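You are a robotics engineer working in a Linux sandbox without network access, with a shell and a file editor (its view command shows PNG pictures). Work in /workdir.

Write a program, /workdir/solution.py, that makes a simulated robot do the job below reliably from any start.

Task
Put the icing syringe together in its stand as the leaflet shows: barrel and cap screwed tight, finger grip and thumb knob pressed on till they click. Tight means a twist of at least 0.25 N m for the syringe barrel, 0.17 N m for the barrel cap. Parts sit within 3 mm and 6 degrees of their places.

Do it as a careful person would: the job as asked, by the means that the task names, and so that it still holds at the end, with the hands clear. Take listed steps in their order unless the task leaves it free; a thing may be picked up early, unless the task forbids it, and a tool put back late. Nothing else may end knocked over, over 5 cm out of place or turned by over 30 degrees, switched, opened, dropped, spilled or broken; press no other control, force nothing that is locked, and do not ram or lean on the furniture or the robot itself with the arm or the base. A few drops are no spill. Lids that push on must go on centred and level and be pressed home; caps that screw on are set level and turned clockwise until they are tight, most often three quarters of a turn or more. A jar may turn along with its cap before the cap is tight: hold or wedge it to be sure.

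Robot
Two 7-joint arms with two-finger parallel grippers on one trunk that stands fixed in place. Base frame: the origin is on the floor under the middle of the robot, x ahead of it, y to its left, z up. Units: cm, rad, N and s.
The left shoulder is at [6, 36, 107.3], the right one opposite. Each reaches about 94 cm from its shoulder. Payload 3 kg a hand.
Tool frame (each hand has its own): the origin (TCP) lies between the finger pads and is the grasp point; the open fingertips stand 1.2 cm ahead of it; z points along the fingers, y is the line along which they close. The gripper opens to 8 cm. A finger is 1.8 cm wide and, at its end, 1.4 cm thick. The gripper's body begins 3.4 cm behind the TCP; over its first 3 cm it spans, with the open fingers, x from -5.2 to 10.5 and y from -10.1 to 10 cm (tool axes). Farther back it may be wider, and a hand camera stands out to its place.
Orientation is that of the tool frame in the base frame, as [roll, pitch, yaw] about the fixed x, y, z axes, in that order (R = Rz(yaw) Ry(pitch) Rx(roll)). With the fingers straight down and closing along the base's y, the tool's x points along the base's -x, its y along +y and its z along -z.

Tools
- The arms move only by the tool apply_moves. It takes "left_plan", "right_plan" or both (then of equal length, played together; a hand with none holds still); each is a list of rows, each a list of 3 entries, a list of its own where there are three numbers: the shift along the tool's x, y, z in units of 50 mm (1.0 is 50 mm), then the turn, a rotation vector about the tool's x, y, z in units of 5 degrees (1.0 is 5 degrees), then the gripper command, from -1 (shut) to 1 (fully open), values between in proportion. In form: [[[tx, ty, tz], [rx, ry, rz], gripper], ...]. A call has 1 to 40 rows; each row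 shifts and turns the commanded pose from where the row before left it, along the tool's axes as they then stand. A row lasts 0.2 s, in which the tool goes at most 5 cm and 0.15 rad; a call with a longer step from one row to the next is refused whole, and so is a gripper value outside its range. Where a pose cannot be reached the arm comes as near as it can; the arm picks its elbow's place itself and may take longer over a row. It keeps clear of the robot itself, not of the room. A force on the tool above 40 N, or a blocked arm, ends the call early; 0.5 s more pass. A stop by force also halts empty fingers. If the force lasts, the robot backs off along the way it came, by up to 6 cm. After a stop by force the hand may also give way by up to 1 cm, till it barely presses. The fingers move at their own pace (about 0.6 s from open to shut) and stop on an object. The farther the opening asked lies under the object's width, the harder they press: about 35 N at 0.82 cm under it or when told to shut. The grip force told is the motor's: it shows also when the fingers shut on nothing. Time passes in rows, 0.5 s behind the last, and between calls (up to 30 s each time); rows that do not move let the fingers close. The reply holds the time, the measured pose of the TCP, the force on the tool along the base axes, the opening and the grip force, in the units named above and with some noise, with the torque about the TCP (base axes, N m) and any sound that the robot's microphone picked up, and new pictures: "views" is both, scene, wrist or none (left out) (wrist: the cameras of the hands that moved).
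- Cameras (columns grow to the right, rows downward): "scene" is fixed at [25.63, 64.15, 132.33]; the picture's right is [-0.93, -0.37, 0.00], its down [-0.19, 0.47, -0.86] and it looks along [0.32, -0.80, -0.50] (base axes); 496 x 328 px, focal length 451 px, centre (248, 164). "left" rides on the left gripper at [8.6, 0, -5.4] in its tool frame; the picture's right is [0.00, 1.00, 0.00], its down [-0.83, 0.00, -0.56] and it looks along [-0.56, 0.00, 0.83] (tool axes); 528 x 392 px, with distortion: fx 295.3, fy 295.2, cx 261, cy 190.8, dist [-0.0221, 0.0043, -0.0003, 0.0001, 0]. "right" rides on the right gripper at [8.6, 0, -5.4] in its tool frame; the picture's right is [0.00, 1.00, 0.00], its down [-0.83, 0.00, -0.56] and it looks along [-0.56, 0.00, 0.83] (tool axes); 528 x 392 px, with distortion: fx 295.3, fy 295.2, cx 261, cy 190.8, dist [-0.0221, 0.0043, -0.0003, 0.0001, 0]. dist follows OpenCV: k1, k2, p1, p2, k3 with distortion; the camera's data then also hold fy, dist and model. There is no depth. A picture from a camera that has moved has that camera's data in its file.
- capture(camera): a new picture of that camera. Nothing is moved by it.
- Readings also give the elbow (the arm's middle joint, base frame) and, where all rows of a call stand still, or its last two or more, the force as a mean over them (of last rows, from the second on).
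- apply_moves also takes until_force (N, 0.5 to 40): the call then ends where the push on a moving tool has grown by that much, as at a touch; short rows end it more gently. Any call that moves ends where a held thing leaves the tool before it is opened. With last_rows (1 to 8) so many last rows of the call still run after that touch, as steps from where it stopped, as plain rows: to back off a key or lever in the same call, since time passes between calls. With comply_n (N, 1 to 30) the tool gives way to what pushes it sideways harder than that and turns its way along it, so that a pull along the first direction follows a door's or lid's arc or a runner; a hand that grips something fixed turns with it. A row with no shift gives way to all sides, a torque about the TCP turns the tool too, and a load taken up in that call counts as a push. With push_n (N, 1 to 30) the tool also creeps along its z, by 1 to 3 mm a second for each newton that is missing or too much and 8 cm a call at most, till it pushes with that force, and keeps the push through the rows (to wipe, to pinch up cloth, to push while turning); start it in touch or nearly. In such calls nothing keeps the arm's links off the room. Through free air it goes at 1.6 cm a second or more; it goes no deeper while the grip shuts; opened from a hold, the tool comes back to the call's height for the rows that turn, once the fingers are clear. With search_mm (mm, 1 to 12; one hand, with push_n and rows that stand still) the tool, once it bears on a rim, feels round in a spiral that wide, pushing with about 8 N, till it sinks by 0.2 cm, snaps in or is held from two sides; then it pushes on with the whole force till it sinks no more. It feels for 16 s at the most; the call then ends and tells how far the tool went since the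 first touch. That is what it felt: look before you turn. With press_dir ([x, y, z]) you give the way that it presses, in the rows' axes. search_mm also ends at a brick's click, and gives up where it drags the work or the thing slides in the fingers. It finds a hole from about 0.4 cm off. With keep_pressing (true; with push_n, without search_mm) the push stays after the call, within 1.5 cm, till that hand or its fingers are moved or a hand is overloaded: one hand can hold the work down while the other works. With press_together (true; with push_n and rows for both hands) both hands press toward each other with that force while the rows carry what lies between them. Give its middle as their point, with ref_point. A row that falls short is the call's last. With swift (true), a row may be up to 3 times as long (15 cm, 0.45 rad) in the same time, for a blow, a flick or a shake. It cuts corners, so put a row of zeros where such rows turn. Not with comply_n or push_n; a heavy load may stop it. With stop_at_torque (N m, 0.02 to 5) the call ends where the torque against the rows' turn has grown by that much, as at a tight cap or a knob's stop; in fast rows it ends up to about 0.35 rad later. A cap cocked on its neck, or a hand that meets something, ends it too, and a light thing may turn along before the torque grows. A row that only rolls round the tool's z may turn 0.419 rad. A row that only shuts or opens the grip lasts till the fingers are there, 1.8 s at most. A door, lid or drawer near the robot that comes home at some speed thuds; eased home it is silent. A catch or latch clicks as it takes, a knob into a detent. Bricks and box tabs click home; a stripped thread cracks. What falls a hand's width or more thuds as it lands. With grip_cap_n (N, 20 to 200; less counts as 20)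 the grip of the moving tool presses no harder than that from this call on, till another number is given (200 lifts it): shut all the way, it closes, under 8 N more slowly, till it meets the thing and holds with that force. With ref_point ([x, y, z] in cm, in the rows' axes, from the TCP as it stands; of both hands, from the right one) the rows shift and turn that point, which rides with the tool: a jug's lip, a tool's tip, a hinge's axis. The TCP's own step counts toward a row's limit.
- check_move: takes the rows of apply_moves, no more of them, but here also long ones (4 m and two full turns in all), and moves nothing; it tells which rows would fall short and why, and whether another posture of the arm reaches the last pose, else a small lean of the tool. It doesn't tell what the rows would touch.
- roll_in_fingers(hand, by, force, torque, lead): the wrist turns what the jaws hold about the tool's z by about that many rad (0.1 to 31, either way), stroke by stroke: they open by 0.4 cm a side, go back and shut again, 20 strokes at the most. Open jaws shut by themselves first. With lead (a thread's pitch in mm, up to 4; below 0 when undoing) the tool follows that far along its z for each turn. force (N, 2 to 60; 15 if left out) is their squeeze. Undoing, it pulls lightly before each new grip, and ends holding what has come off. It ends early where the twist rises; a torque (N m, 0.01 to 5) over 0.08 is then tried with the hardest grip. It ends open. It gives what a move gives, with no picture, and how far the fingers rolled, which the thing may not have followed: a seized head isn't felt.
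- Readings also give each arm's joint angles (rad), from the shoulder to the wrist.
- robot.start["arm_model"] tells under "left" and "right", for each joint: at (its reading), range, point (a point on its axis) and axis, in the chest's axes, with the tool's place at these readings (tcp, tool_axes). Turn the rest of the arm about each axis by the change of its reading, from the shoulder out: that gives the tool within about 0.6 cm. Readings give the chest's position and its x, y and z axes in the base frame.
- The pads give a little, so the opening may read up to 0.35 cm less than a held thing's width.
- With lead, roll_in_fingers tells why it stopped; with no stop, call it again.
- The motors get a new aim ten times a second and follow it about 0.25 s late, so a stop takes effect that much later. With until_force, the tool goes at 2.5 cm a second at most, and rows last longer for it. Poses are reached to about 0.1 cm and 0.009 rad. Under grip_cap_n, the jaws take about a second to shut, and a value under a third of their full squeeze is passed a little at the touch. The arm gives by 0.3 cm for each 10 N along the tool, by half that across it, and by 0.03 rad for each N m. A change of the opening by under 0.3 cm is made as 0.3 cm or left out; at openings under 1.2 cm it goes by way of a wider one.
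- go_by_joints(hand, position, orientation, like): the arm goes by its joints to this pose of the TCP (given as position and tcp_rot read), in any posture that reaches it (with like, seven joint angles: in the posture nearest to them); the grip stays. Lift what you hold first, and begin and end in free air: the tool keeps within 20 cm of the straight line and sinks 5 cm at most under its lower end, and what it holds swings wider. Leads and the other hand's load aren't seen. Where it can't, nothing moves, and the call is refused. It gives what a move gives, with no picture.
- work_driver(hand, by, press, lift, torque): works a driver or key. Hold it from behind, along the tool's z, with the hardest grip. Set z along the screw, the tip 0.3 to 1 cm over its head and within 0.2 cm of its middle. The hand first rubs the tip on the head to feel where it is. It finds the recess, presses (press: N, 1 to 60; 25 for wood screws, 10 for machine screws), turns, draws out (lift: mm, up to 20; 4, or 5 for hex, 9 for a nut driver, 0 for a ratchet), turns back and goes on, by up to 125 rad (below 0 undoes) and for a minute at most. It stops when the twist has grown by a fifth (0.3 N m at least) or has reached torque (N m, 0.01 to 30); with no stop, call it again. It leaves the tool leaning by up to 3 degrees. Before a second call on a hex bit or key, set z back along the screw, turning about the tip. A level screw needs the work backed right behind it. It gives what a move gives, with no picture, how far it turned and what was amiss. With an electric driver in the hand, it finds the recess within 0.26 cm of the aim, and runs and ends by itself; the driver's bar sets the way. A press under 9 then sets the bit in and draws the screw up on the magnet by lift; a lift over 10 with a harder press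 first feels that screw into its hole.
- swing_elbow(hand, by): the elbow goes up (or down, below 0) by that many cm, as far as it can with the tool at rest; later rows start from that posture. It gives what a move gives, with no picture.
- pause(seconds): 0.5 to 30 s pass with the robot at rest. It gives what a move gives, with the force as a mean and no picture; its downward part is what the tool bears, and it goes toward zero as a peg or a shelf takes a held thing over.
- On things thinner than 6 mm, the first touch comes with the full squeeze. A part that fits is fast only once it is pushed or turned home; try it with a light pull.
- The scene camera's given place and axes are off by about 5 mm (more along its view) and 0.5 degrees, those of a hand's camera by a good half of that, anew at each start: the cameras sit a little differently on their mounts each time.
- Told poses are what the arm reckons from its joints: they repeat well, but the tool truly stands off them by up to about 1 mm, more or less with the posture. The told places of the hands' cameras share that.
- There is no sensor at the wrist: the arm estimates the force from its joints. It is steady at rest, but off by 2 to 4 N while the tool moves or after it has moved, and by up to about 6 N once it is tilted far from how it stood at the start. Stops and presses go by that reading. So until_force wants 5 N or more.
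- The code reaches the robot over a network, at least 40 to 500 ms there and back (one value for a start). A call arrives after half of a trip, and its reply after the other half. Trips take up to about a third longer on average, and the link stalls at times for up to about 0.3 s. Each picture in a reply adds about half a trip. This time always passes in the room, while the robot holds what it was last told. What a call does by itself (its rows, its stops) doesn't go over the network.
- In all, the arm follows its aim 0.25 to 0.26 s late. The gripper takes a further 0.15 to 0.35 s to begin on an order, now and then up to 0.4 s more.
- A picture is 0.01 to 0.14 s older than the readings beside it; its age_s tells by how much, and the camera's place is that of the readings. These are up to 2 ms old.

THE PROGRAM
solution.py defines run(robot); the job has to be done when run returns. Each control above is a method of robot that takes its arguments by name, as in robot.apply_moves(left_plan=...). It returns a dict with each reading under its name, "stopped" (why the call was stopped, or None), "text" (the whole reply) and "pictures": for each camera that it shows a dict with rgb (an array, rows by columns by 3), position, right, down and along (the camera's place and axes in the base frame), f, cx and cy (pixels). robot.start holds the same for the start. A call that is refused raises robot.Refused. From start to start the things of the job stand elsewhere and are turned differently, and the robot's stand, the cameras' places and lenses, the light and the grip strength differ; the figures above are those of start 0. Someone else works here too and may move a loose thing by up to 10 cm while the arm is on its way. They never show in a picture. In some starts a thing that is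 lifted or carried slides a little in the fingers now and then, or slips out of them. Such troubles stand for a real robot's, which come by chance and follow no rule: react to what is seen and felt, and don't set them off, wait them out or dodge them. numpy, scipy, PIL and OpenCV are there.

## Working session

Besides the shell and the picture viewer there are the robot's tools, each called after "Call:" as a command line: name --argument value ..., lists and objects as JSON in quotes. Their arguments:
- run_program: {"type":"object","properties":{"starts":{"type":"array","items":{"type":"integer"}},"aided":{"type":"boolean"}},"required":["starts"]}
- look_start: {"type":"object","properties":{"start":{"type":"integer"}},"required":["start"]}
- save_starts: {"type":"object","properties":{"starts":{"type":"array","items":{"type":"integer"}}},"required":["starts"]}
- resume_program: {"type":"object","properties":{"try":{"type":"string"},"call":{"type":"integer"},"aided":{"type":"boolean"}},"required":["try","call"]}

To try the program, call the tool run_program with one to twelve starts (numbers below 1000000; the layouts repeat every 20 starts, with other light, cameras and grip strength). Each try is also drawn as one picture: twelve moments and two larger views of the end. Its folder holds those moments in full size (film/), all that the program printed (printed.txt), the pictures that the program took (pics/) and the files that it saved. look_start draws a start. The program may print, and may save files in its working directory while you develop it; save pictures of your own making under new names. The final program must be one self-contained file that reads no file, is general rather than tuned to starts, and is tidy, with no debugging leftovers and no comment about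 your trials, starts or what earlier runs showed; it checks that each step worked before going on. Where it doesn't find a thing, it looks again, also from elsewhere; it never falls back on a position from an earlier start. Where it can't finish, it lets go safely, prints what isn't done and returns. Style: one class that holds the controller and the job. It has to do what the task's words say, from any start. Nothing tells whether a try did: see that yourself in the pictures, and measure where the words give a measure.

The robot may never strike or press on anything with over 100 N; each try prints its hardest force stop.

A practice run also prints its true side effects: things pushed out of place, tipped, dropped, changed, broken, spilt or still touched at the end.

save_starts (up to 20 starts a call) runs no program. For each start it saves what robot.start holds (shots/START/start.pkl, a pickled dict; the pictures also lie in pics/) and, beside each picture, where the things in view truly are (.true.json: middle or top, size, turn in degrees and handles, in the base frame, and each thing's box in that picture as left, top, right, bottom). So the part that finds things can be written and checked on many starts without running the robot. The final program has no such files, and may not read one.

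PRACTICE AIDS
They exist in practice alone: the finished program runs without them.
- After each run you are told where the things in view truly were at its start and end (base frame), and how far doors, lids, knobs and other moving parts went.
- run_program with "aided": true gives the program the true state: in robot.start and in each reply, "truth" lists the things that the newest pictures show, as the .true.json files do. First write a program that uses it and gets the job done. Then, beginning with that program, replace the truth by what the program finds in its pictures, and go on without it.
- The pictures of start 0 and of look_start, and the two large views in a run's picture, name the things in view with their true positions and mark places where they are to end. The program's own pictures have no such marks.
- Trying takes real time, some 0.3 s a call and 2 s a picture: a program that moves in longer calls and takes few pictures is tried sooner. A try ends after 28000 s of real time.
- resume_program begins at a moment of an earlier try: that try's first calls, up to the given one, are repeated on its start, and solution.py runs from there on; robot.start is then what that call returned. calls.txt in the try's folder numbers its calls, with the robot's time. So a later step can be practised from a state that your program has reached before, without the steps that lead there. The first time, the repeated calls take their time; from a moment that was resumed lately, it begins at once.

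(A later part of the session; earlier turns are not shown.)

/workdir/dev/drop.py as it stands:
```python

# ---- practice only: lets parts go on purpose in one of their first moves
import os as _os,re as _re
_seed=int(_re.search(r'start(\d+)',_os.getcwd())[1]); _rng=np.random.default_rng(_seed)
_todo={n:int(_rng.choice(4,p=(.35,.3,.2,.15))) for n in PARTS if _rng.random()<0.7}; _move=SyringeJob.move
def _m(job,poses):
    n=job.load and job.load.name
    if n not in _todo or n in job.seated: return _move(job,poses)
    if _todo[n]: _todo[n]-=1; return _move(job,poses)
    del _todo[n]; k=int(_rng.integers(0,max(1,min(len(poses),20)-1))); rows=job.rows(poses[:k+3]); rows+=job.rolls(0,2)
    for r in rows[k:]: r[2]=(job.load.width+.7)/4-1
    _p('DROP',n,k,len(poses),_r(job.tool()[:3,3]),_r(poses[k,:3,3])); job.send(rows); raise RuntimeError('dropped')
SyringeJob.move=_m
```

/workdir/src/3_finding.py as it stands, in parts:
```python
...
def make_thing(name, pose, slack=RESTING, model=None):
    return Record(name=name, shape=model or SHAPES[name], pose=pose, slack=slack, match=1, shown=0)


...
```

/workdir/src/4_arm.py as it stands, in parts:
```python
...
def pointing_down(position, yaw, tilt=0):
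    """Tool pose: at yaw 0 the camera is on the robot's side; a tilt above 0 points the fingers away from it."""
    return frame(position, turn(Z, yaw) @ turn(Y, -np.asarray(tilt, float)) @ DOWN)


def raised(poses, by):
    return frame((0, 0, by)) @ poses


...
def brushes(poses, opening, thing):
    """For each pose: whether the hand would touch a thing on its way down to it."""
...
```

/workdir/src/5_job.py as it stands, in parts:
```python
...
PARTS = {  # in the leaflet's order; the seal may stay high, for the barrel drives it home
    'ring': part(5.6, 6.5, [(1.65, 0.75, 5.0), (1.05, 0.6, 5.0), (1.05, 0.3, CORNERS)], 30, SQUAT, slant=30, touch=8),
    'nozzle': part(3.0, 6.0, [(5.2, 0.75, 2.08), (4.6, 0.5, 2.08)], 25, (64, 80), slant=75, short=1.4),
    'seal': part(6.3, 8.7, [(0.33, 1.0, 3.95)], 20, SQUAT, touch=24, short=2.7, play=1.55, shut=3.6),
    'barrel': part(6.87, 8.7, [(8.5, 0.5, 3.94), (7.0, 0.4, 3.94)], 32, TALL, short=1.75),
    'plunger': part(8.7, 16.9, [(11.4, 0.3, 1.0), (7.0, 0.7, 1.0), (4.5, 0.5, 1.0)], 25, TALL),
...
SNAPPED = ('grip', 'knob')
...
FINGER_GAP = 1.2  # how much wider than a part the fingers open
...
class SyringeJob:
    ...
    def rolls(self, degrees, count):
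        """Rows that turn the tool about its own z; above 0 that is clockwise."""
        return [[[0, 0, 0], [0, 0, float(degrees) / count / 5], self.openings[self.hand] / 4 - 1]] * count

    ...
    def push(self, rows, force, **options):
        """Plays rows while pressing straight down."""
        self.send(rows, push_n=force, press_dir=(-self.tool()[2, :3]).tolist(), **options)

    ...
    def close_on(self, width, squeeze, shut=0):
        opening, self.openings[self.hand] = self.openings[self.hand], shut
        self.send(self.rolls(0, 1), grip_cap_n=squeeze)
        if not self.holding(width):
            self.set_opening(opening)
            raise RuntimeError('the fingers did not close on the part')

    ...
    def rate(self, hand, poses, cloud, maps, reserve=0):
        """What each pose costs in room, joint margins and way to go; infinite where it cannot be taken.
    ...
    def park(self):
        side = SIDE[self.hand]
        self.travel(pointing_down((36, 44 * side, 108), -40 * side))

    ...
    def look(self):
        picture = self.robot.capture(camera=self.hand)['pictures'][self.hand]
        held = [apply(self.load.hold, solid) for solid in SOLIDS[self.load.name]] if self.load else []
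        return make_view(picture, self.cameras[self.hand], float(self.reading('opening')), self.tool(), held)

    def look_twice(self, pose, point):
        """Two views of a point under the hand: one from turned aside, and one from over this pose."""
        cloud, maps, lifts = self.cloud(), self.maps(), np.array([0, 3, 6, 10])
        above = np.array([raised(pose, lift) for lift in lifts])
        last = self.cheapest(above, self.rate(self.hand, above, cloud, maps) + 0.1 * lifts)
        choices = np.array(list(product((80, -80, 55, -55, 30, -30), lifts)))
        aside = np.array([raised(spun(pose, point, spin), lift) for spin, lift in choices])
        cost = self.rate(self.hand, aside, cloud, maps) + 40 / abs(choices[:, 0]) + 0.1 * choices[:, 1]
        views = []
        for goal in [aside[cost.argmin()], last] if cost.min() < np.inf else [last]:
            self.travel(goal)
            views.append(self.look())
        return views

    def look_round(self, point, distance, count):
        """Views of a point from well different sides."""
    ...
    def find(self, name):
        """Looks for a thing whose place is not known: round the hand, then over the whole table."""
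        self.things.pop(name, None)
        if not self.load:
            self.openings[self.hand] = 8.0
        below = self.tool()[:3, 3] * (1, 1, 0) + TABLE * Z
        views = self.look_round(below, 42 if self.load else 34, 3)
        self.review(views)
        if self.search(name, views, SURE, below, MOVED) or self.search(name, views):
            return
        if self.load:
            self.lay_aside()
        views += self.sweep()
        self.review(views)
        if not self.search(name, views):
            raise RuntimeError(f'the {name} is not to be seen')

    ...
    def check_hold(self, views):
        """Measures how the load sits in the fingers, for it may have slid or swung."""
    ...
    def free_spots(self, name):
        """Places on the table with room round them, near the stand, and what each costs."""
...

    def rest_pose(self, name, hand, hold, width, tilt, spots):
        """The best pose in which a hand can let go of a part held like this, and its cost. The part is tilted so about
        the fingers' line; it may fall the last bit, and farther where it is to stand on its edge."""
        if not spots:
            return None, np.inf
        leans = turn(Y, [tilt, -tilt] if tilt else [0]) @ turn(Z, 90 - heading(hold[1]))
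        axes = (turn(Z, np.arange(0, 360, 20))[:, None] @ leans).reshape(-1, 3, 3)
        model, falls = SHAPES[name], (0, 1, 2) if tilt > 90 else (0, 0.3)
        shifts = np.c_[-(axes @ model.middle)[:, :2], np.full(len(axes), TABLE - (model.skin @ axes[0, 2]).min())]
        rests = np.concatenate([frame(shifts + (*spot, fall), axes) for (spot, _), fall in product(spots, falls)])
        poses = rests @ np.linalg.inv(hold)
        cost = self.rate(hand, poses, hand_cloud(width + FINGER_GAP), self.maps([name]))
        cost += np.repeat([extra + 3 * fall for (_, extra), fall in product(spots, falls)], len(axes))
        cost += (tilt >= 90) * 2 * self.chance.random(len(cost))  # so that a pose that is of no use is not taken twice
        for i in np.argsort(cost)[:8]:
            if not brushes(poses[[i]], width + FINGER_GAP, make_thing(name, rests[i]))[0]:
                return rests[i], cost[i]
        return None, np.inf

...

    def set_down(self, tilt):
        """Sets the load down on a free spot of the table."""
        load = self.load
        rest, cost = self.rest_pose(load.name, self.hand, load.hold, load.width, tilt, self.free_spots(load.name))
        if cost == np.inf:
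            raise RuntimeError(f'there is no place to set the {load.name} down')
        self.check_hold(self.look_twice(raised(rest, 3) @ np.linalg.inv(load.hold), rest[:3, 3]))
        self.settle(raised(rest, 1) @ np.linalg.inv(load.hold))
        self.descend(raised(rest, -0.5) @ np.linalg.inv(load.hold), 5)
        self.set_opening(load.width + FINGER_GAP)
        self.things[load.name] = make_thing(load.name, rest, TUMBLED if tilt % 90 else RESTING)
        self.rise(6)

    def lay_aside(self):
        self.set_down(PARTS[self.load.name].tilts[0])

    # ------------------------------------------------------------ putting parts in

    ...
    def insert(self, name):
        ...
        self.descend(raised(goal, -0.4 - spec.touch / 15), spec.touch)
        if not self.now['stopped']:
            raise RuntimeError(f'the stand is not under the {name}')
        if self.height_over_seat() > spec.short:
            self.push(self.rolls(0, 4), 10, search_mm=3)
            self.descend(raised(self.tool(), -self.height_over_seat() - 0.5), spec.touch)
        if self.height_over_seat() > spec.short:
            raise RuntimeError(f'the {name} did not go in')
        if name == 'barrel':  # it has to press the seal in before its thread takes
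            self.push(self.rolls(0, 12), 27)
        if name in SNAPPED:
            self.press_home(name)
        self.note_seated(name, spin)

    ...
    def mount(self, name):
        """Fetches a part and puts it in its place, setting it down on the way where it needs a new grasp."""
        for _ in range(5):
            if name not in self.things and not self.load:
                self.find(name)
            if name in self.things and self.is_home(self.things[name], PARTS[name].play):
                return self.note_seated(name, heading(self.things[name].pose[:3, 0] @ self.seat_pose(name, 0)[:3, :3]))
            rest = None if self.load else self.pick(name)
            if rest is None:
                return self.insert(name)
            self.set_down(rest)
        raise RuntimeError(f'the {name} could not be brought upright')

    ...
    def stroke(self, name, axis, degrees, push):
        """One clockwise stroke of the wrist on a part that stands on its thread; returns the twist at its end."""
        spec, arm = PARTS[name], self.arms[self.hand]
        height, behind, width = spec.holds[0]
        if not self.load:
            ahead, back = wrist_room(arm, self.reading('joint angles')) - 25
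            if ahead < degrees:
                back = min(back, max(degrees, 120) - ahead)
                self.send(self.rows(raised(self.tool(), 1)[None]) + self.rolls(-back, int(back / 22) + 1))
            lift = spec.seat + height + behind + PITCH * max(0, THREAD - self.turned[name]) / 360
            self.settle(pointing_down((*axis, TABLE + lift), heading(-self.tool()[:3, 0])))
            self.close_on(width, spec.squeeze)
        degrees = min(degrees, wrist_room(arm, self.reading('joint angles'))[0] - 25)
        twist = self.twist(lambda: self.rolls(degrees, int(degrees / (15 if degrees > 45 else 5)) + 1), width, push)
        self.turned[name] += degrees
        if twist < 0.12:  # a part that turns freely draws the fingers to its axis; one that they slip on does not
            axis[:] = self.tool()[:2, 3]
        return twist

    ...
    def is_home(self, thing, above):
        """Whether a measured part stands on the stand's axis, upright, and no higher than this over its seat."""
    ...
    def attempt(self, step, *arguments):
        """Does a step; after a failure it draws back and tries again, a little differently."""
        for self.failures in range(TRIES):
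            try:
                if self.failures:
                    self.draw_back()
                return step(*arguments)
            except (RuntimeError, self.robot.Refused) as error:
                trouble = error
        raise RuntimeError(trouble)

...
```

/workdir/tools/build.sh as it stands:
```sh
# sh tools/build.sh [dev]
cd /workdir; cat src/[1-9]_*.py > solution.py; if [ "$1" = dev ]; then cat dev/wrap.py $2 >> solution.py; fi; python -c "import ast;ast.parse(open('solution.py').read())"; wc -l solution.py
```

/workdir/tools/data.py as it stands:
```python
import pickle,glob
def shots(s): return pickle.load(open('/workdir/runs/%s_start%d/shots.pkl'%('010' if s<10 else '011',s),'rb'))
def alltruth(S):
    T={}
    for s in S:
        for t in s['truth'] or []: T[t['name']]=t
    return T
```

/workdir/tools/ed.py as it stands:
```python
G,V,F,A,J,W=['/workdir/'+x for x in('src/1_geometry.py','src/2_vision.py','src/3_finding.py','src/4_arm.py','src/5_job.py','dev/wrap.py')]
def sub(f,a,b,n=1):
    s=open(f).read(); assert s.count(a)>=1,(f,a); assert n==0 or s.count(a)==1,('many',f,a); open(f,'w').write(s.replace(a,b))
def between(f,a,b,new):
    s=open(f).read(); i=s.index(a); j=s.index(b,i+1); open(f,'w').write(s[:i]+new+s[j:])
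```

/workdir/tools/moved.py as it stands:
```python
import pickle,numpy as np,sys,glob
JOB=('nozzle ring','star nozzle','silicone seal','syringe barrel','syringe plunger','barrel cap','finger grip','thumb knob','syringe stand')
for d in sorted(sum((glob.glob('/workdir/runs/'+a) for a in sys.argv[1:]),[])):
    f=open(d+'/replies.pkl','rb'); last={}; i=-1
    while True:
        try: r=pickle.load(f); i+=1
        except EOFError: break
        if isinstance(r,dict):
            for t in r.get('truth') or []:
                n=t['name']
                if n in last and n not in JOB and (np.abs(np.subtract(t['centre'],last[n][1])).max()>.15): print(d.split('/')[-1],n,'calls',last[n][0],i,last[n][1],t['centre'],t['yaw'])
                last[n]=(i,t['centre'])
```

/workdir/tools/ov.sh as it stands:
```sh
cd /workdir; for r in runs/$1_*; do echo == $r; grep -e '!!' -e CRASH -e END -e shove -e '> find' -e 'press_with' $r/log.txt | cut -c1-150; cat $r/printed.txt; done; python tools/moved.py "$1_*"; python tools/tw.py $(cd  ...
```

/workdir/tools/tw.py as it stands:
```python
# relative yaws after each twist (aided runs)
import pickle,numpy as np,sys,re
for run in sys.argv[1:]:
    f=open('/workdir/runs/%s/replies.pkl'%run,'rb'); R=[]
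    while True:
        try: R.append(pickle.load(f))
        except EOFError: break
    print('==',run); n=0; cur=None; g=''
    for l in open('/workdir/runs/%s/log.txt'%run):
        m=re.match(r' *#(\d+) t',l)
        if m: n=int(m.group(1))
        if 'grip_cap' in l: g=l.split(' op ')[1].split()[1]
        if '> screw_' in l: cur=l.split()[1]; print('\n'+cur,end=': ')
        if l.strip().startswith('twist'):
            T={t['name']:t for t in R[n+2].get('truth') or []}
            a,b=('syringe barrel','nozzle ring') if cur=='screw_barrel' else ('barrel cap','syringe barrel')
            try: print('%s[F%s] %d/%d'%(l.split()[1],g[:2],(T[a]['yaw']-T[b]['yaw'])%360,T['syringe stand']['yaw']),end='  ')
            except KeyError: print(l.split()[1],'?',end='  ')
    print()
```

```bash
cd /workdir && cp -r src old/src_032pre && python - <<'E'
exec(open('/workdir/tools/ed.py').read())
# 1
sub(J,"""            if name in self.things and self.is_home(self.things[name], PARTS[name].play):""","""            if name in self.things and self.is_home(self.things[name], PARTS[name].short + 0.2):""")
sub(J,"""        if name == 'barrel':  # it has to press the seal in before its thread takes
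            self.push(self.rolls(0, 12), 27)
        if name in SNAPPED:""","""        if name in SNAPPED:""")
sub(J,"""            self.close_on(width, spec.squeeze)
        degrees = min(""","""            self.close_on(width, spec.squeeze)
        if name == 'barrel' and not self.turned[name]:  # it has to press the seal in before its thread takes
            self.push(self.rolls(0, 12), 27)
        degrees = min(""")
# 2
sub(J,"""    def rest_pose(self, name, hand, hold, width, tilt, spots):
        \"\"\"The best pose in which a hand can let go of a part held like this, and its cost. The part is tilted so about
        the fingers' line; it may fall the last bit, and farther where it is to stand on its edge.\"\"\"""",
"""    def rest_pose(self, name, hand, hold, width, tilt, spots, may_brush=False):
        \"\"\"The best pose in which a hand can let go of a part held like this, and its cost. The part is tilted so about
        the fingers' line; it may fall the last bit, and farther where it is to stand on its edge.\"\"\"""")
sub(J,"""            if not brushes(poses[[i]], width + FINGER_GAP, make_thing(name, rests[i]))[0]:""","""            if may_brush or not brushes(poses[[i]], width + FINGER_GAP, make_thing(name, rests[i]))[0]:""")
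between(J,"    def set_down(self, tilt):","        self.check_hold(self.look_twice(raised(rest, 3)",'''    def set_down(self, *preferred):
        """Sets the load down on a free spot of the table, at the first tilt that can be had."""
        load, spots = self.load, self.free_spots(self.load.name)
        for may_brush, tilt in product((False, True), (*preferred, *PARTS[load.name].tilts)):
            rest, cost = self.rest_pose(load.name, self.hand, load.hold, load.width, tilt, spots, may_brush)
            if cost < np.inf:
                break
        else:
            raise RuntimeError(f'there is no place to set the {load.name} down')
''')
sub(J,"""    def lay_aside(self):
        self.set_down(PARTS[self.load.name].tilts[0])

""","")
sub(J,"self.lay_aside()","self.set_down()",0)
# 3
sub(J,"""            views.append(self.look())
        return views

    def look_at_stand""","""            views.append(self.look())
        return views or [self.look()]

    def look_at_stand""")
sub(J,"except (RuntimeError, self.robot.Refused) as error:","except (RuntimeError, ValueError, self.robot.Refused) as error:")
# 4
sub(J,"pointing_down((36, 44 * side, 108), -40 * side)","pointing_down((34, 62 * side, 108), -20 * side)")
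sub(J,"np.array([0, 3, 6, 10])","np.array([0, 3, 6, 10, 16])")
sub(J,"self.rate(self.hand, above, cloud, maps) + 0.1 * lifts)","self.rate(self.hand, above, cloud, maps) + (lifts / 7) ** 2)")
sub(J,"40 / abs(choices[:, 0]) + 0.1 * choices[:, 1]","40 / abs(choices[:, 0]) + (choices[:, 1] / 7) ** 2")
E
grep -n "36, *44\|44 \*\|44\*" tools/*.py; sed -n 250,272p src/5_job.py; cat tools/worlds.py | head -60
```

```text
tools/worlds.py:13:        q=np.array([st[h+'_joint angles']]); g=pointing_down((36,44*a.side,108),-40*a.side); s0,s1=stance(a,job.tool(h)),stance(a,g)
    def search(self, name, views, least=FAIR, near=(0, 0), within=np.inf, enough=1.2 * SURE):
        """Looks for a thing in these views, within so far of a place, and notes its pose; tells whether it is there.
        Where no resting pose fits well enough, the likeliest spots are tried at any tilt."""
        known, grounds = self.others(name), (PEG_HEIGHT, 0) if name == 'seal' else (0,)
        model = self.stack_shape() if name == 'stand' else SHAPES[name]
        cells = self.table & (np.linalg.norm(CELLS - near[:2], axis=-1) < within)
        guesses = search_table(name, views, known, cells, grounds, model)
        found, rounds = guesses[:1], 0 if name == 'stand' else 3
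        while guesses and len(found) <= rounds and max(t.match * min(1, t.shown + 0.2) for t in found) < enough:
            found.append(search_round(guesses[0], views, known))
            found[-1].score *= found[-1].match > SURE
            guesses = [guess for guess in guesses if np.linalg.norm(middle_of(guess) - middle_of(guesses[0])) > 3]
        stand = self.things.get('stand')
        if name in self.carried and stand and np.linalg.norm(stand.pose[:2, 3] - near[:2]) < within:
            found.append(self.search_seat(name, views))
        found = [thing for thing in found if thing.match > least and thing.score > 0.6 * FAIR]
        if found:
            self.things[name] = max(found, key=lambda thing: thing.score)
            self.complete(name, views)
        return bool(found)

    def search_seat(self, name, views):
        reach = min(PARTS[name].mouth - PARTS[name].seat, 3) + 1.6
import sys,time,pickle,glob; sys.path[:0]=['/workdir/tools']
exec(''.join(open(f).read() for f in sorted(glob.glob('/workdir/src/[1-9]_*.py'))))
from data import *
def views_of(S,cams):
    out=[]
    for s in S:
        h=s['cam']; rd=s['rd']; out.append(make_view(s['pic'],cams[h],rd[h+'_opening'],frame(rd[h+'_position'],Rotation.from_euler('xyz',rd[h+'_tcp_rot']).as_matrix())))
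    return out
def world(s,fresh=False):
    st=pickle.load(open('/workdir/shots/%d/start.pkl'%s,'rb')); job=SyringeJob(Record(start=st)); f='/tmp/world%d.pkl'%s
    job.now=dict(st)
    for h,a in job.arms.items():
        q=np.array([st[h+'_joint angles']]); g=pointing_down((36,44*a.side,108),-40*a.side); s0,s1=stance(a,job.tool(h)),stance(a,g)
        q=postures(a,q[0],s0,s1[None])[0]
        job.now[h+'_joint angles']=q[0].tolist(); job.now[h+'_position']=g[:3,3].tolist(); job.now[h+'_tcp_rot']=Rotation.from_matrix(g[:3,:3]).as_euler('xyz').tolist()
    import os
    if os.path.exists(f) and not fresh:
        th,lf,job.table,job.backdrop=pickle.load(open(f,'rb')); job.things={n:make_thing(n,p) for n,p in th.items()}; job.leaflets=[make_thing('leaflet',p) for p in lf]; return job
    S=shots(s); A=views_of(S,job.cameras); job.cameras['right'].wood=wood_chroma(A[2:5]); job.cameras['left'].wood=wood_chroma(A[8:11]); V=A[2:5]+A[8:11]
    job.map_room(V)
    for n in('stand','ring','cap','knob'): job.search(n,V,0.2)
    fit(list(job.things.values()),A[2:],job.leaflets,(5,4,3,2,1.5,1,.8),list(job.cameras.values()))
    job.things={'stand':job.things['stand']}
    for n in ('ring', 'cap', 'knob', 'barrel', 'plunger', 'grip', 'nozzle', 'seal'): job.search(n,V)
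    if s==0: job.things['plunger']=make_thing('plunger',frame((*alltruth(S)['syringe plunger']['centre'][:2],74)))
    job.map_room(V)
    pickle.dump(({n:t.pose for n,t in job.things.items()},[t.pose for t in job.leaflets],job.table,job.backdrop),open(f,'wb')); return job
if __name__=='__main__':
  for s in map(int,sys.argv[1:]):
    job=world(s); o=''; t0=time.time()
    for n in PARTS:
        try:
            g=job.plan_grasp(n); o+='%s %s%d/%d%s %.1f%s  '%(n[:4],g.hand[0],g.kind,g.slant,'' if abs(g.opening-g.width-1.2)<.01 else 'T',g.cost,'' if g.rest is None else ' R%d'%g.rest)
        except (RuntimeError,KeyError,AttributeError) as e: o+=n+' FAIL %r  '%e
        job.things.pop(n,None); job.note_seated(n,0)
    print(s,'%.0fs'%(time.time()-t0),o,flush=True)
```

```bash
cd /workdir && sed -i 's/pointing_down((36,44\*a.side,108),-40\*a.side)/pointing_down((34,62*a.side,108),-20*a.side)/' tools/worlds.py && awk 'length>120' src/*.py; timeout 500 python tools/worlds.py 0 1 2 3 4 5 6 7 8 9 10 11 12 13 14 15 16 17 18 19; sh tools/build.sh dev dev/drop.py
```

```text
0 3s ring l0/0 0.6  nozz r0/0 0.0  seal l0/0 3.3  barr r1/60 1.7 R0  plun r0/0 0.4  cap r0/0 0.1  grip r0/0 0.0  knob r0/0 0.0  
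1 3s ring r0/0 0.5  nozz r0/0 0.7  seal l0/0 3.3  barr r0/60 0.4 R0  plun r0/0 0.0  cap r0/0 0.0  grip r0/0 0.6  knob r0/0 4.0  
2 3s ring r0/0 0.6  nozz l0/55T 2.7  seal l0/0 3.3  barr r0/90 3.1 R0  plun r0/0 0.7  cap l0/0 0.3  grip r0/0 1.2  knob r0/0 0.0  
3 3s ring r0/0 0.8  nozz r0/0 0.0  seal l0/0 3.3  barr r1/60 1.0 R0  plun l0/0 0.8  cap r0/0 0.3  grip r0/0 1.1  knob r0/0 3.1  
4 3s ring l0/0 0.3  nozz r0/0 0.0  seal l0/0 3.3  barr l0/75 5.3 R8  plun r0/0 0.0  cap l0/0 0.7  grip r0/0 0.0  knob r0/0 0.0  
5 3s ring r0/0 0.4  nozz r0/30 0.9  seal r0/0 3.1  barr r0/75 4.8 R8  plun r0/0 0.0  cap r0/15 1.4 R0  grip r0/0 0.1  knob r0/0 0.1  
6 2s ring r0/0 0.1  nozz r0/0 0.8  seal l0/0 3.3  barr r0/90 0.3 R0  plun l0/0 1.2  cap l0/0 0.3  grip r0/0 0.7  knob r0/0 1.2  
7 3s ring r0/0 0.9  nozz r0/90T 5.6 R64  seal l0/0 3.4  barr r0/60 0.7 R0  plun r0/0 0.0  cap l0/0 0.3  grip r0/0 1.9  knob r0/0 0.4  
8 3s ring r0/0 0.3  nozz l0/0 0.3  seal r0/0 3.1  barr l0/90 3.1 R0  plun l0/0 0.9  cap l0/0 0.6  grip r0/0 0.3  knob l0/0 1.2  
9 3s ring r0/0 0.4  nozz r0/57T 5.4  seal l0/0 1.7  barr l0/75 0.5 R0  plun l0/0 1.2  cap r0/0 1.4  grip r0/0 0.4  knob r0/0 0.0  
10 2s ring r0/0 0.5  nozz r0/0 0.5  seal l0/0 3.3  barr r1/90 0.2 R0  plun r0/0 0.0  cap l0/0 0.3  grip l0/0 3.8  knob r0/0 0.2  
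11 3s ring r0/0 0.4  nozz l0/0 0.6  seal l0/0 3.3  barr r0/90 1.0 R0  plun r0/0 0.0  cap r0/0 0.0  grip r0/0 0.6  knob r0/0 0.0  
12 2s ring r0/0 0.7  nozz r0/0 0.1  seal l0/0 3.3  barr r1/75 0.4 R0  plun r0/0 0.0  cap l0/0 0.3  grip r0/0 1.4  knob r0/0 0.6  
13 3s ring r0/0 0.5  nozz r0/0 0.7  seal r0/0 3.2  barr r0/60 1.2 R0  plun r0/0 0.3  cap l0/0 1.1  grip r0/0 1.3  knob r0/0 0.1  
14 5s ring l0/0T 4.1  nozz r0/0 1.0  seal l0/0 3.3  barr l1/75 1.0 R0  plun r0/0 0.0  cap l0/0 0.5  grip r0/0 0.6  knob r0/0 0.0  
15 4s ring r0/0 3.2  nozz r0/0 0.4  seal r0/0 3.1  barrel FAIL AttributeError("'NoneType' object has no attribute 'hand'")  plun l0/0 1.1  cap l0/0 1.0  grip l0/0 3.7  knob r0/0 0.4  
16 3s ring l0/15 0.4  nozz r0/0 0.1  seal l0/0 3.3  barr l1/90 0.7 R0  plun r0/0 0.3  cap l0/0 0.3  grip l0/0 0.7  knob r0/0 0.0  
17 2s ring l0/15 1.8  nozz r0/0 0.9  seal l0/0 3.3  barr l1/75 0.8 R0  plun r0/0 0.0  cap l0/0 0.3  grip r0/0 0.2  knob l0/0 0.4  
18 3s ring l0/0 1.0  nozz r0/0 0.1  seal r0/0 3.1  barr r1/75 1.3 R15  plun r0/0 0.1  cap r0/0 0.0  grip r0/0 0.3  knob r0/0 0.0  
19 2s ring l0/0 1.8  nozz r0/0 0.0  seal r0/0 3.3  barr r1/90 0.9 R0  plun l0/0 0.3  cap r0/0 0.0  grip r0/0 0.9  knob r0/0 0.3  
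1799 solution.py
```

Call:
run_program --starts '[46,47,50,55]' --aided true

```text
start 46: the program ran to its end; ended at 791 s after 508 calls; force stops 0; side effects: none; picture: runs/032_start46/film.png
truly, at the start (base frame, cm): syringe stand middle [52.4, -4.1, 77.2], turned -87.0 degrees; nozzle ring middle [39.2, 2.2, 75.1], turned -164.0 degrees; star nozzle middle [44.0, 26.4, 76.8], turned 112.0 degrees; silicone seal middle [54.5, 17.1, 78.4], turned -90.0 degrees; syringe plunger middle [42.0, -28.5, 80.7], turned 122.0 degrees; syringe barrel middle [51.0, -20.5, 76.0], turned 127.0 degrees; barrel cap middle [39.5, -8.9, 75.4], turned -133.0 degrees; finger grip middle [42.3, 14.4, 75.3], turned 36.0 degrees; thumb knob middle [68.1, -24.4, 74.9], turned 171.0 degrees; syringe leaflet middle [69.9, 7.3, 88.3], turned -84.0 degrees; nozzle holder middle [54.5, 13.5, 76.2], turned -90.0 degrees; roller cage middle [49.5, 38.4, 74.9], turned -72.0 degrees
truly, at the end (base frame, cm): syringe stand middle [52.5, -4.0, 77.2], turned -93.0 degrees; nozzle ring middle [52.5, -4.0, 80.7], turned -155.0 degrees; star nozzle middle [52.5, -4.0, 79.8], turned -9.0 degrees; silicone seal middle [52.5, -3.9, 80.6], turned 179.0 degrees; syringe plunger middle [52.5, -4.0, 89.4], turned 116.0 degrees; syringe barrel middle [52.5, -4.0, 85.9], turned 176.0 degrees; barrel cap middle [52.5, -4.0, 91.1], turned 69.0 degrees; finger grip middle [52.5, -4.0, 92.7], turned 86.0 degrees; thumb knob middle [52.5, -4.1, 96.2], turned 160.0 degrees

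start 47: the program ran to its end; ended at 903 s after 522 calls; force stops 1, the hardest at 40 N; side effects: none; picture: runs/032_start47/film.png
truly, at the start (base frame, cm): syringe stand middle [50.0, 6.9, 77.2], turned -91.0 degrees; nozzle ring middle [39.4, 18.3, 75.1], turned 147.0 degrees; star nozzle middle [54.4, 15.6, 75.7], turned 115.0 degrees; silicone seal middle [52.1, 29.3, 78.4], turned -97.0 degrees; syringe plunger middle [37.4, 7.5, 80.7], turned -101.0 degrees; syringe barrel middle [38.8, -14.0, 76.0], turned 26.0 degrees; barrel cap middle [37.6, -2.5, 75.4], turned -50.0 degrees; finger grip middle [39.3, 31.0, 75.3], turned -31.0 degrees; thumb knob middle [53.5, -17.3, 74.9], turned 30.0 degrees; nozzle holder middle [51.7, 25.7, 76.2], turned -97.0 degrees; roller cage middle [44.5, 48.4, 74.9], turned -72.0 degrees; syringe leaflet middle [65.7, 5.6, 88.3], turned -91.0 degrees; bronze bush middle [37.0, 57.5, 74.9], turned -90.0 degrees; turntable leaflet middle [66.8, 62.5, 88.3], turned -90.0 degrees
truly, at the end (base frame, cm): syringe stand middle [50.1, 6.9, 77.2], turned -93.0 degrees; nozzle ring middle [50.1, 6.8, 80.7], turned 145.0 degrees; star nozzle middle [50.1, 6.9, 79.8], turned -61.0 degrees; silicone seal middle [50.1, 6.9, 80.6], turned -158.0 degrees; syringe plunger middle [50.1, 6.8, 89.4], turned -108.0 degrees; syringe barrel middle [50.1, 6.8, 85.9], turned 117.0 degrees; barrel cap middle [50.1, 6.8, 91.1], turned 150.0 degrees; finger grip middle [50.1, 6.8, 92.7], turned -94.0 degrees; thumb knob middle [50.1, 6.8, 96.1], turned 27.0 degrees; bronze bush middle [37.0, 57.5, 74.9], turned -90.0 degrees; turntable foot middle [46.5, 70.0, 77.1], turned -90.0 degrees; roller cage middle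 [44.5, 48.4, 74.9], turned -72.0 degrees; turntable leaflet middle [66.8, 62.5, 88.3], turned -90.0 degrees

start 50: the program ran to its end; ended at 893 s after 616 calls; force stops 0; side effects: none; picture: runs/032_start50/film.png
truly, at the start (base frame, cm): syringe stand middle [59.7, 2.3, 77.2], turned -88.0 degrees; nozzle ring middle [48.1, -5.3, 75.1], turned -53.0 degrees; star nozzle middle [65.9, -10.1, 76.8], turned -86.0 degrees; silicone seal middle [58.8, 27.1, 78.4], turned -87.0 degrees; syringe plunger middle [56.4, -10.3, 80.7], turned 36.0 degrees; syringe barrel middle [59.8, -22.0, 76.0], turned -100.0 degrees; barrel cap middle [45.5, 5.1, 75.4], turned 165.0 degrees; finger grip middle [49.9, 27.8, 75.3], turned -112.0 degrees; thumb knob middle [48.6, 13.2, 74.9], turned 132.0 degrees; nozzle holder middle [59.0, 23.5, 76.2], turned -87.0 degrees; roller cage middle [54.5, 43.4, 74.9], turned -72.0 degrees; turntable leaflet middle [76.8, 57.5, 88.3], turned -90.0 degrees; syringe leaflet middle [76.9, 2.0, 88.3], turned -90.0 degrees; turntable foot middle [56.5, 65.0, 77.1], turned -90.0 degrees
truly, at the end (base frame, cm): syringe stand middle [59.8, 2.2, 77.2], turned -96.0 degrees; nozzle ring middle [59.8, 2.2, 80.7], turned -98.0 degrees; star nozzle middle [59.8, 2.2, 79.8], turned -16.0 degrees; silicone seal middle [59.8, 2.2, 80.6], turned 150.0 degrees; syringe plunger middle [59.8, 2.2, 89.4], turned 23.0 degrees; syringe barrel middle [59.8, 2.2, 85.9], turned -158.0 degrees; barrel cap middle [59.8, 2.2, 91.1], turned -6.0 degrees; finger grip middle [59.8, 2.2, 92.7], turned -96.0 degrees; thumb knob middle [59.8, 2.2, 96.1], turned 146.0 degrees; roller cage middle [54.5, 43.4, 74.9], turned -72.0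 degrees

start 55: the program ran to its end; ended at 1217 s after 698 calls; force stops 2, the hardest at 46 N; side effects: none; picture: runs/032_start55/film.png
truly, at the start (base frame, cm): syringe stand middle [49.0, -8.0, 77.2], turned -90.0 degrees; nozzle ring middle [53.6, -18.7, 75.1], turned 175.0 degrees; star nozzle middle [37.8, 18.7, 76.8], turned -64.0 degrees; silicone seal middle [47.0, 11.9, 78.4], turned -87.0 degrees; syringe plunger middle [43.8, -26.0, 80.7], turned -1.0 degrees; syringe barrel middle [54.4, 9.0, 76.0], turned 94.0 degrees; barrel cap middle [36.0, -23.0, 75.4], turned -101.0 degrees; finger grip middle [35.4, -12.5, 75.3], turned 87.0 degrees; thumb knob middle [36.5, 8.1, 74.9], turned -52.0 degrees; nozzle holder middle [47.1, 8.3, 76.2], turned -87.0 degrees; syringe leaflet middle [66.9, -8.0, 88.3], turned -90.0 degrees; roller cage middle [44.5, 33.4, 74.9], turned -72.0 degrees; bronze bush middle [37.0, 42.5, 74.9], turned -90.0 degrees
truly, at the end (base frame, cm): syringe stand middle [49.0, -7.8, 77.2], turned -99.0 degrees; nozzle ring middle [49.0, -7.8, 80.7], turned 141.0 degrees; star nozzle middle [49.0, -7.8, 79.8], turned 26.0 degrees; syringe plunger middle [48.9, -7.8, 89.4], turned 4.0 degrees; syringe barrel middle [49.0, -7.8, 85.9], turned -101.0 degrees; turntable foot middle [46.5, 55.0, 77.1], turned -90.0 degrees; turntable leaflet middle [66.9, 47.5, 88.3], turned -90.0 degrees; roller cage middle [44.6, 33.9, 74.9], turned -68.0 degrees
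```

```bash
cd /workdir && sh tools/ov.sh 032
```

```text
== runs/032_start46
  !! send RuntimeError('the nozzle slipped out of the fingers')
 > find nozzle t152 cpu39 #90 right
  !! send RuntimeError('the seal slipped out of the fingers')
 > find seal t227 cpu44 #145 left
> press_with_tips seal t245 cpu46 #160 left
  !! send RuntimeError('the barrel slipped out of the fingers')
 > find barrel t288 cpu49 #193 left
  !! send RuntimeError('the cap slipped out of the fingers')
 > find cap t560 cpu64 #360 left
  !! send RuntimeError('the knob slipped out of the fingers')
 > find knob t760 cpu71 #491 right
END t791 cpu76 pics 93
== runs/032_start47
  !! send RuntimeError('the seal slipped out of the fingers')
 > find seal t254 cpu44 #139 left
> press_with_tips seal t303 cpu46 #175 left
  !! send RuntimeError('the plunger slipped out of the fingers')
 > find plunger t556 cpu60 #317 right
  !! send RuntimeError('the grip slipped out of the fingers')
 > find grip t796 cpu68 #456 right
END t903 cpu72 pics 91
== runs/032_start50
  !! send RuntimeError('the nozzle slipped out of the fingers')
 > find nozzle t124 cpu31 #89 left
  !! close_on RuntimeError('the fingers did not close on the part')
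  !! send RuntimeError('the seal slipped out of the fingers')
 > find seal t278 cpu47 #187 left
> press_with_tips seal t295 cpu50 #202 left
  !! send RuntimeError('the barrel slipped out of the fingers')
 > find barrel t341 cpu52 #236 right
  !! send RuntimeError('the plunger slipped out of the fingers')
 > find plunger t576 cpu72 #392 left
  !! send RuntimeError('the cap slipped out of the fingers')
 > find cap t643 cpu77 #439 left
  !! send RuntimeError('the knob slipped out of the fingers')
 > find knob t833 cpu83 #575 left
!! move RuntimeError('the arm did not get where it was sent')
END t893 cpu86 pics 116
== runs/032_start55
  !! send RuntimeError('the seal slipped out of the fingers')
 > find seal t203 cpu51 #117 right
> press_with_tips seal t252 cpu54 #153 right
  shove right [-1.17, 13.21, 0.0] drags False op 0 cost 2.6 (0.2s)
  shove right [-0.89, 13.17, 0.0] drags False op 0 cost 3.0 (0.1s)
  shove right [-0.89, 12.71, 0.0] drags False op 0 cost 2.5 (0.2s)
  !! send RuntimeError('the barrel slipped out of the fingers')
 > find barrel t408 cpu87 #233 left
  shove right [0.3, 4.41, 0.0] drags False op 0 cost 7.5 (0.4s)
  shove right [0.5, 4.77, 0.0] drags False op 0 cost 8.0 (0.5s)
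  !! send RuntimeError('the barrel slipped out of the fingers')
 > find barrel t580 cpu132 #310 right
  !! cheapest RuntimeError('there is no room for the hand')
  !! cheapest RuntimeError('there is no room for the hand')
  !! cheapest RuntimeError('there is no room for the hand')
  !! cheapest RuntimeError('there is no room for the hand')
  !! cheapest RuntimeError('there is no room for the hand')
  !! cheapest RuntimeError('there is no room for the hand')
  !! cheapest RuntimeError('there is no room for the hand')
  !! cheapest RuntimeError('there is no room for the hand')
  !! cheapest RuntimeError('there is no room for the hand')
  !! cheapest RuntimeError('there is no room for the hand')
  !! send RuntimeError('the cap slipped out of the fingers')
 > find cap t852 cpu154 #473 right
  !! send RuntimeError('the grip slipped out of the fingers')
 > find grip t1032 cpu162 #581 right
  !! send RuntimeError('the knob slipped out of the fingers')
 > find knob t1160 cpu181 #660 right
END t1217 cpu184 pics 133
032_start55 roller cage calls 231 232 [44.5, 33.4, 74.9] [44.6, 33.9, 74.9] -68.0
== 032_start46
screw_barrel: -0.02 327/-87  -0.03 72/-87  -0.07 176/-87  0.11 9/-87  0.05 347/-87  0.55 334/-87  0.48 333/-88  
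screw_cap: 0.02 181/-88  -0.07 286/-88  -0.05 30/-88  0.2 254/-88  0.32 253/-90  0.57 253/-93  
== 032_start47
screw_barrel: 0.02 7/-91  0.1 108/-91  -0.01 206/-91  0.04 21/-91  0.08 359/-91  0.26 339/-91  0.49 335/-91  0.58 335/-93  
screw_cap: -0.01 41/-93  0.03 153/-93  0.0 262/-93  0.09 37/-93  0.1 33/-93  0.31 34/-93  0.33 33/-93  
== 032_start50
screw_barrel: 0.0 241/-88  0.05 348/-88  0.01 96/-88  -0.03 347/-88  0.13 326/-88  0.39 308/-88  0.53 305/-90  
screw_cap: 0.03 140/-90  0.03 245/-90  0.03 350/-90  0.09 152/-90  0.13 152/-90  0.56 152/-90  0.52 152/-96  
== 032_start55
screw_barrel: 0.07 138/-90  0.04 233/-90  0.08 328/-90  0.05 168/-90  0.13 146/-90  0.36 126/-90  0.68 124/-94  
screw_cap: 0.01 189/-94  0.02 282/-94  0.05 16/-94  0.16 245/-94  0.57 245/-97  0.52 246/-99  
```

```bash
cd /workdir && awk '/> mount barrel/{f=1} /> screw_barrel/{f=0} f' runs/032_start55/log.txt | grep -v picture | cut -c1-190; echo; tail -22 runs/032_start50/log.txt | cut -c1-220; grep -n "force on the tool\b.*above\|stopped in row" runs/032_start47/log.txt runs/032_start55/log.txt | grep -v touch | cut -c1-260
```

```text
> mount barrel t278 cpu55 #172 right
 > pick barrel t278 cpu55 #172 right
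  > inspect barrel t278 cpu57 #172 right
   search True barrel at [54.31, 8.8, 75.82] tilt 84.2 yaw 5.7 m 0.62 sh 1.00 | true [54.4, 9.0, 76.0] t90 y94 (5.4s)
  shove right [-1.17, 13.21, 0.0] drags False op 0 cost 2.6 (0.2s)
  search True barrel at [54.6, 8.86, 75.92] tilt 90.0 yaw 3.7 m 0.58 sh 0.74 | true [54.4, 9.0, 76.0] t90 y94 (3.5s)
  track False barrel at [54.61, 8.87, 75.91] tilt 90.0 yaw 3.9 m 0.58 sh 0.74 | true [54.4, 9.0, 76.0] t90 y94 (3.6s)
  shove right [-0.89, 13.17, 0.0] drags False op 0 cost 3.0 (0.1s)
  search False barrel at [54.59, 8.93, 75.96] tilt 90.0 yaw 4.0 m 0.45 sh 0.87 | true [54.4, 9.0, 76.0] t90 y94 (3.9s)
  track False barrel at [54.57, 8.91, 75.99] tilt 90.0 yaw 4.0 m 0.46 sh 0.87 | true [54.4, 9.0, 76.0] t90 y94 (4.0s)
  shove right [-0.89, 12.71, 0.0] drags False op 0 cost 2.5 (0.2s)
  search False barrel at [54.59, 8.95, 76.02] tilt 90.0 yaw 3.1 m 0.41 sh 0.80 | true [54.4, 9.0, 76.0] t90 y94 (3.7s)
  track True barrel at [54.58, 8.88, 76.04] tilt 90.0 yaw 3.3 m 0.48 sh 0.81 | true [54.4, 9.0, 76.0] t90 y94 (3.9s)
  #205 t353 {'until_force': 7} [55.23, 0.7, 77.92] F [-0.1, 0.3, -0.3] op 0.0 0.0  
  #206 t360 {'until_force': 12} [54.54, 13.31, 77.99] F [0.9, -0.5, -1.1] op 0.0 0.0  
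  plan left kind 0 slant 90 op 5.1 cost 0.9 rest 0 (0.6s)
  search True barrel at [53.43, 19.62, 75.97] tilt 87.4 yaw 6.2 m 0.55 sh 1.00 | true [53.4, 19.6, 75.9] t90 y5 (3.8s)
  track False barrel at [53.43, 19.59, 76.02] tilt 87.8 yaw 6.8 m 0.55 sh 1.00 | true [53.4, 19.6, 75.9] t90 y5 (3.9s)
  plan left kind 0 slant 60 op 5.1 cost 3.0 rest 0 (0.6s)
  track True barrel at [53.37, 19.51, 76.1] tilt 88.1 yaw 6.4 m 0.53 sh 1.00 | true [53.4, 19.6, 75.9] t90 y5 (0.1s)
  #225 t394 {'until_force': 7} [52.82, 23.23, 76.66] F [0.1, 1.2, 1.5] op 5.1 0.2  
  #226 t395 {'grip_cap_n': 32} [52.82, 23.24, 76.66] F [0.0, 1.1, 1.3] op 3.92 34.8  
 > set_down 0 t397 cpu87 #227 left
  DROP barrel 0 8 [40.35, 21.83, 85.9] [40.36, 21.81, 85.79]
  !! send RuntimeError('the barrel slipped out of the fingers')
> draw_back t406 cpu87 #232 left
> mount barrel t408 cpu87 #233 left
 > find barrel t408 cpu87 #233 left
  search False barrel (5.2s)
  search True barrel at [58.08, 13.72, 75.79] tilt 90.0 yaw 131.5 m 0.73 sh 0.97 | true [57.9, 13.8, 75.9] t90 y131 (1.6s)
 is_home False [9.03, 21.79, -10.08] barrel at [58.08, 13.72, 75.79] tilt 90.0 yaw 131.5 m 0.73 sh 0.97 | true [57.9, 13.8, 75.9] t90 y131
 > pick barrel t421 cpu94 #242 left
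  > inspect barrel t421 cpu96 #242 left
   search True barrel at [57.94, 13.72, 75.82] tilt 90.0 yaw 131.2 m 0.60 sh 1.00 | true [57.9, 13.8, 75.9] t90 y131 (5.4s)
  shove right [0.3, 4.41, 0.0] drags False op 0 cost 7.5 (0.4s)
  search False barrel at [57.99, 13.7, 75.92] tilt 90.0 yaw 131.3 m 0.38 sh 1.00 | true [57.9, 13.8, 75.9] t90 y131 (4.0s)
  track True barrel at [57.97, 13.66, 75.99] tilt 90.0 yaw 131.2 m 0.41 sh 1.00 | true [57.9, 13.8, 75.9] t90 y131 (4.1s)
  #261 t473 {'until_force': 7} [57.53, 6.33, 78.12] F [-0.1, -0.3, -0.9] op 0.0 0.0  
  #262 t476 {'until_force': 12} [57.74, 10.77, 78.16] F [0.8, -0.3, -2.0] op 0.0 0.0  
  plan left kind 0 slant 75 op 5.8 cost 9.2 rest 15 (0.6s)
  search True barrel at [57.76, 14.53, 75.91] tilt 90.0 yaw 129.5 m 0.49 sh 1.00 | true [57.7, 14.5, 75.9] t90 y129 (4.0s)
  track False barrel at [57.8, 14.49, 75.87] tilt 90.0 yaw 129.0 m 0.55 sh 1.00 | true [57.7, 14.5, 75.9] t90 y129 (4.2s)
  shove right [0.5, 4.77, 0.0] drags False op 0 cost 8.0 (0.5s)
  search False barrel at [57.89, 14.4, 75.92] tilt 90.0 yaw 128.9 m 0.43 sh 1.00 | true [57.7, 14.5, 75.9] t90 y129 (3.9s)
  track True barrel at [57.89, 14.37, 75.91] tilt 90.0 yaw 128.9 m 0.44 sh 1.00 | true [57.7, 14.5, 75.9] t90 y129 (4.0s)
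  #284 t532 {'until_force': 7} [57.08, 7.47, 77.14] F [1.0, 0.0, -1.2] op 0.0 0.0  
  #285 t535 {'until_force': 12} [57.57, 12.25, 77.21] F [0.6, -1.4, -2.6] op 0.0 0.0  
  plan right kind 0 slant 94 op 5.8 cost 7.2 rest 90 (0.9s)
  search True barrel at [57.46, 16.0, 75.92] tilt 90.0 yaw 126.7 m 0.52 sh 0.65 | true [57.3, 16.2, 75.9] t90 y126 (3.8s)
  track False barrel at [57.47, 16.01, 75.9] tilt 90.0 yaw 126.7 m 0.53 sh 0.66 | true [57.3, 16.2, 75.9] t90 y126 (3.9s)
  plan right kind 0 slant 113 op 5.8 cost 6.8 rest 90 (3.0s)
  track True barrel at [57.37, 15.98, 75.85] tilt 90.0 yaw 125.6 m 0.57 sh 1.00 | true [57.3, 16.2, 75.9] t90 y126 (0.1s)
  plan right kind 0 slant 112 op 5.8 cost 6.6 rest 90 (3.2s)
  track True barrel at [57.42, 15.97, 75.88] tilt 90.0 yaw 125.8 m 0.65 sh 1.00 | true [57.3, 16.2, 75.9] t90 y126 (0.1s)
  #307 t574 {'until_force': 7} [59.98, 18.13, 76.57] F [-0.8, 0.9, -1.1] op 5.78 0.0  
  #308 t576 {'grip_cap_n': 32} [59.95, 18.15, 76.57] F [-0.5, 1.2, -1.8] op 3.93 34.2  
  #309 t577 {} [59.95, 18.08, 79.61] F [-0.8, 0.6, -3.9] op 1.5 0.2 stopped in row 3 (right hand): the held thing left the tool; the commanded pose is now the measured one 
  !! send RuntimeError('the barrel slipped out of the fingers')
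> draw_back t577 cpu132 #309 right
> mount barrel t580 cpu132 #310 right
 > find barrel t580 cpu132 #310 right
  search True barrel at [56.69, 16.1, 76.13] tilt 90.0 yaw 106.5 m 0.64 sh 1.00 | true [56.6, 16.2, 76.0] t90 y106 (1.5s)
 is_home False [7.64, 24.16, -9.74] barrel at [56.69, 16.1, 76.13] tilt 90.0 yaw 106.5 m 0.64 sh 1.00 | true [56.6, 16.2, 76.0] t90 y106
 > pick barrel t593 cpu133 #319 right
  plan right kind 1 slant 83 op 5.8 cost 5.1 rest 0 (0.9s)
  search False barrel at [56.65, 16.03, 76.0] tilt 90.0 yaw 106.3 m 0.46 sh 1.00 | true [56.6, 16.2, 76.0] t90 y106 (3.9s)
  track True barrel at [56.64, 16.03, 75.96] tilt 90.0 yaw 106.4 m 0.47 sh 1.00 | true [56.6, 16.2, 76.0] t90 y106 (4.0s)
  #327 t612 {'until_force': 7} [58.68, 16.57, 76.55] F [-0.1, 0.4, 0.5] op 5.76 0.1  
  #328 t614 {'grip_cap_n': 32} [58.67, 16.56, 76.51] F [0.2, -0.1, -0.2] op 3.83 34.2  
 > set_down 0 t615 cpu138 #329 right
  hold change [-0.23, 0.01, 0.01] [0.1, 0.3, 0.5] m0 0.34 max 0.39 barrel at [39.88, 21.44, 84.76] tilt 0.5 yaw 88.4 m 1.00 sh 0.00 | true [39.9, 21.4, 84.7] t0 y134
  #339 t630 {'until_force': 5} [39.56, 21.62, 82.07] F [-0.8, 1.7, -4.0] op 3.81 34.5 stopped in row 2 (right hand): the force on the tool passed its limit at 46 N (the readings are from aft
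 is_home False [-9.05, 29.57, -6.87] barrel at [40.0, 21.5, 79.0] tilt 0.0 yaw 88.3 m 1.00 sh 0.00 | true [39.8, 21.6, 79.0] t0 y135
 > pick barrel t632 cpu139 #341 right
  plan right kind 0 slant 0 op 5.1 cost 0.9 rest None (0.3s)
  track True barrel at [39.89, 21.56, 78.99] tilt 0.0 yaw 88.3 m 0.49 sh 1.00 | true [39.8, 21.6, 79.0] t0 y135 (0.1s)
  #349 t645 {'until_force': 7} [39.89, 21.6, 83.04] F [0.3, -0.6, 0.2] op 5.12 0.0  
  #350 t647 {'grip_cap_n': 32} [39.9, 21.58, 83.02] F [0.4, -0.5, 0.1] op 3.89 35.2  
 > insert barrel t648 cpu140 #351 right
  hold change [0.0, 0.0, 0.0] [0.0, 0.0, 0.0] m0 0.35 max 0.35 barrel at [49.05, -8.03, 90.08] tilt 0.1 yaw 74.8 m 1.00 sh 0.00 | true [49.0, -8.0, 90.1] t0 y121
  track True stand at [49.0, -8.13, 78.4] tilt 0.2 yaw 89.7 m 0.49 sh 0.88 | true [49.0, -8.0, 77.2] t0 y-90 (0.1s)
  #360 t661 {'until_force': 6} [49.03, -8.11, 90.72] F [-0.6, 0.2, -1.1] op 3.85 34.0 stopped in row 7 (right hand): touch 
  height_over_seat 0.82 
  height_over_seat 0.82 

  track True knob at [48.63, 13.31, 74.94] tilt 0.0 yaw -3.6 m 0.83 sh 1.00 | true [48.7, 13.3, 74.9] t0 y132 (0.1s)
  #594 t861 {'until_force': 7} [48.6, 13.29, 75.52] F [0.5, 0.1, 0.3] op 3.98 0.1  
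  #595 t862 {'grip_cap_n': 200} [48.6, 13.29, 75.53] F [0.4, 0.1, 0.4] op 2.71 37.7  
 > insert knob t864 cpu85 #596 right
  #599 picture 113
  #602 picture 114
  hold change [0.0, 0.0, 0.0] [0.0, 0.0, -0.0] m0 0.39 max 0.39 knob at [59.73, 2.26, 102.66] tilt 0.1 yaw 9.5 m 1.00 sh 0.00 | true [59.8, 2.3, 102.6] t0 y145
  track True stand at [59.77, 2.21, 85.13] tilt 0.1 yaw 83.4 m 0.62 sh 1.00 | true [59.8, 2.2, 77.2] t0 y-96 (0.2s)
  rod_tip [59.76, 2.21] 
  #604 t875 {'until_force': 6} [59.72, 2.24, 96.8] F [-0.9, -0.3, 1.1] op 2.71 37.6 stopped in row 6 (right hand): touch 
  height_over_seat 0.11 
  height_over_seat 0.11 
  #605 t878 {'until_force': 28} [59.91, 2.32, 95.84] F [-2.0, -3.0, 26.0] op 2.76 37.1  ['heard: snap']
!! move RuntimeError('the arm did not get where it was sent')
> draw_back t881 cpu85 #607 right
> confirm knob t883 cpu85 #608 right
 #611 picture 115
 #614 picture 116
 track True stand at [59.74, 2.24, 85.51] tilt 0.1 yaw 83.6 m 0.62 sh 1.00 | true [59.8, 2.2, 77.2] t0 y-96 (0.2s)
 is_home True [-0.0, 0.06, -0.02] knob at [59.74, 2.28, 96.08] tilt 0.6 yaw 18.2 m 0.68 sh 1.00 | true [59.8, 2.2, 96.1] t0 y146
mounted knob ([59.8, 2.2, 96.1], 0, [95.2, 97.0])
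END t893 cpu86 pics 116
runs/032_start47/log.txt:121:  #167 t295 {'until_force': 24} [50.04, 6.84, 82.9] F [-0.5, 0.1, 1.6] op 3.81 11.9 stopped in row 7 (left hand): the force on the tool passed its limit at 40 N (the readings are from after the stop); the 
runs/032_start55/log.txt:110:  #145 t242 {'until_force': 24} [49.1, -7.93, 82.93] F [-0.1, -0.3, 0.9] op 3.81 6.8 stopped in row 8 (right hand): the force on the tool passed its limit at 40 N (the readings are from after the stop); th 
runs/032_start55/log.txt:222:  #309 t577 {} [59.95, 18.08, 79.61] F [-0.8, 0.6, -3.9] op 1.5 0.2 stopped in row 3 (right hand): the held thing left the tool; the commanded pose is now the measured one 
runs/032_start55/log.txt:244:  #339 t630 {'until_force': 5} [39.56, 21.62, 82.07] F [-0.8, 1.7, -4.0] op 3.81 34.5 stopped in row 2 (right hand): the force on the tool passed its limit at 46 N (the readings are from after the stop); th 
runs/032_start55/log.txt:381:  #471 t848 {} [36.18, -22.92, 80.26] F [1.1, -1.3, -2.1] op 0.0 27.5 stopped in row 3 (right hand): the held thing left the tool; the commanded pose is now the measured one 
```

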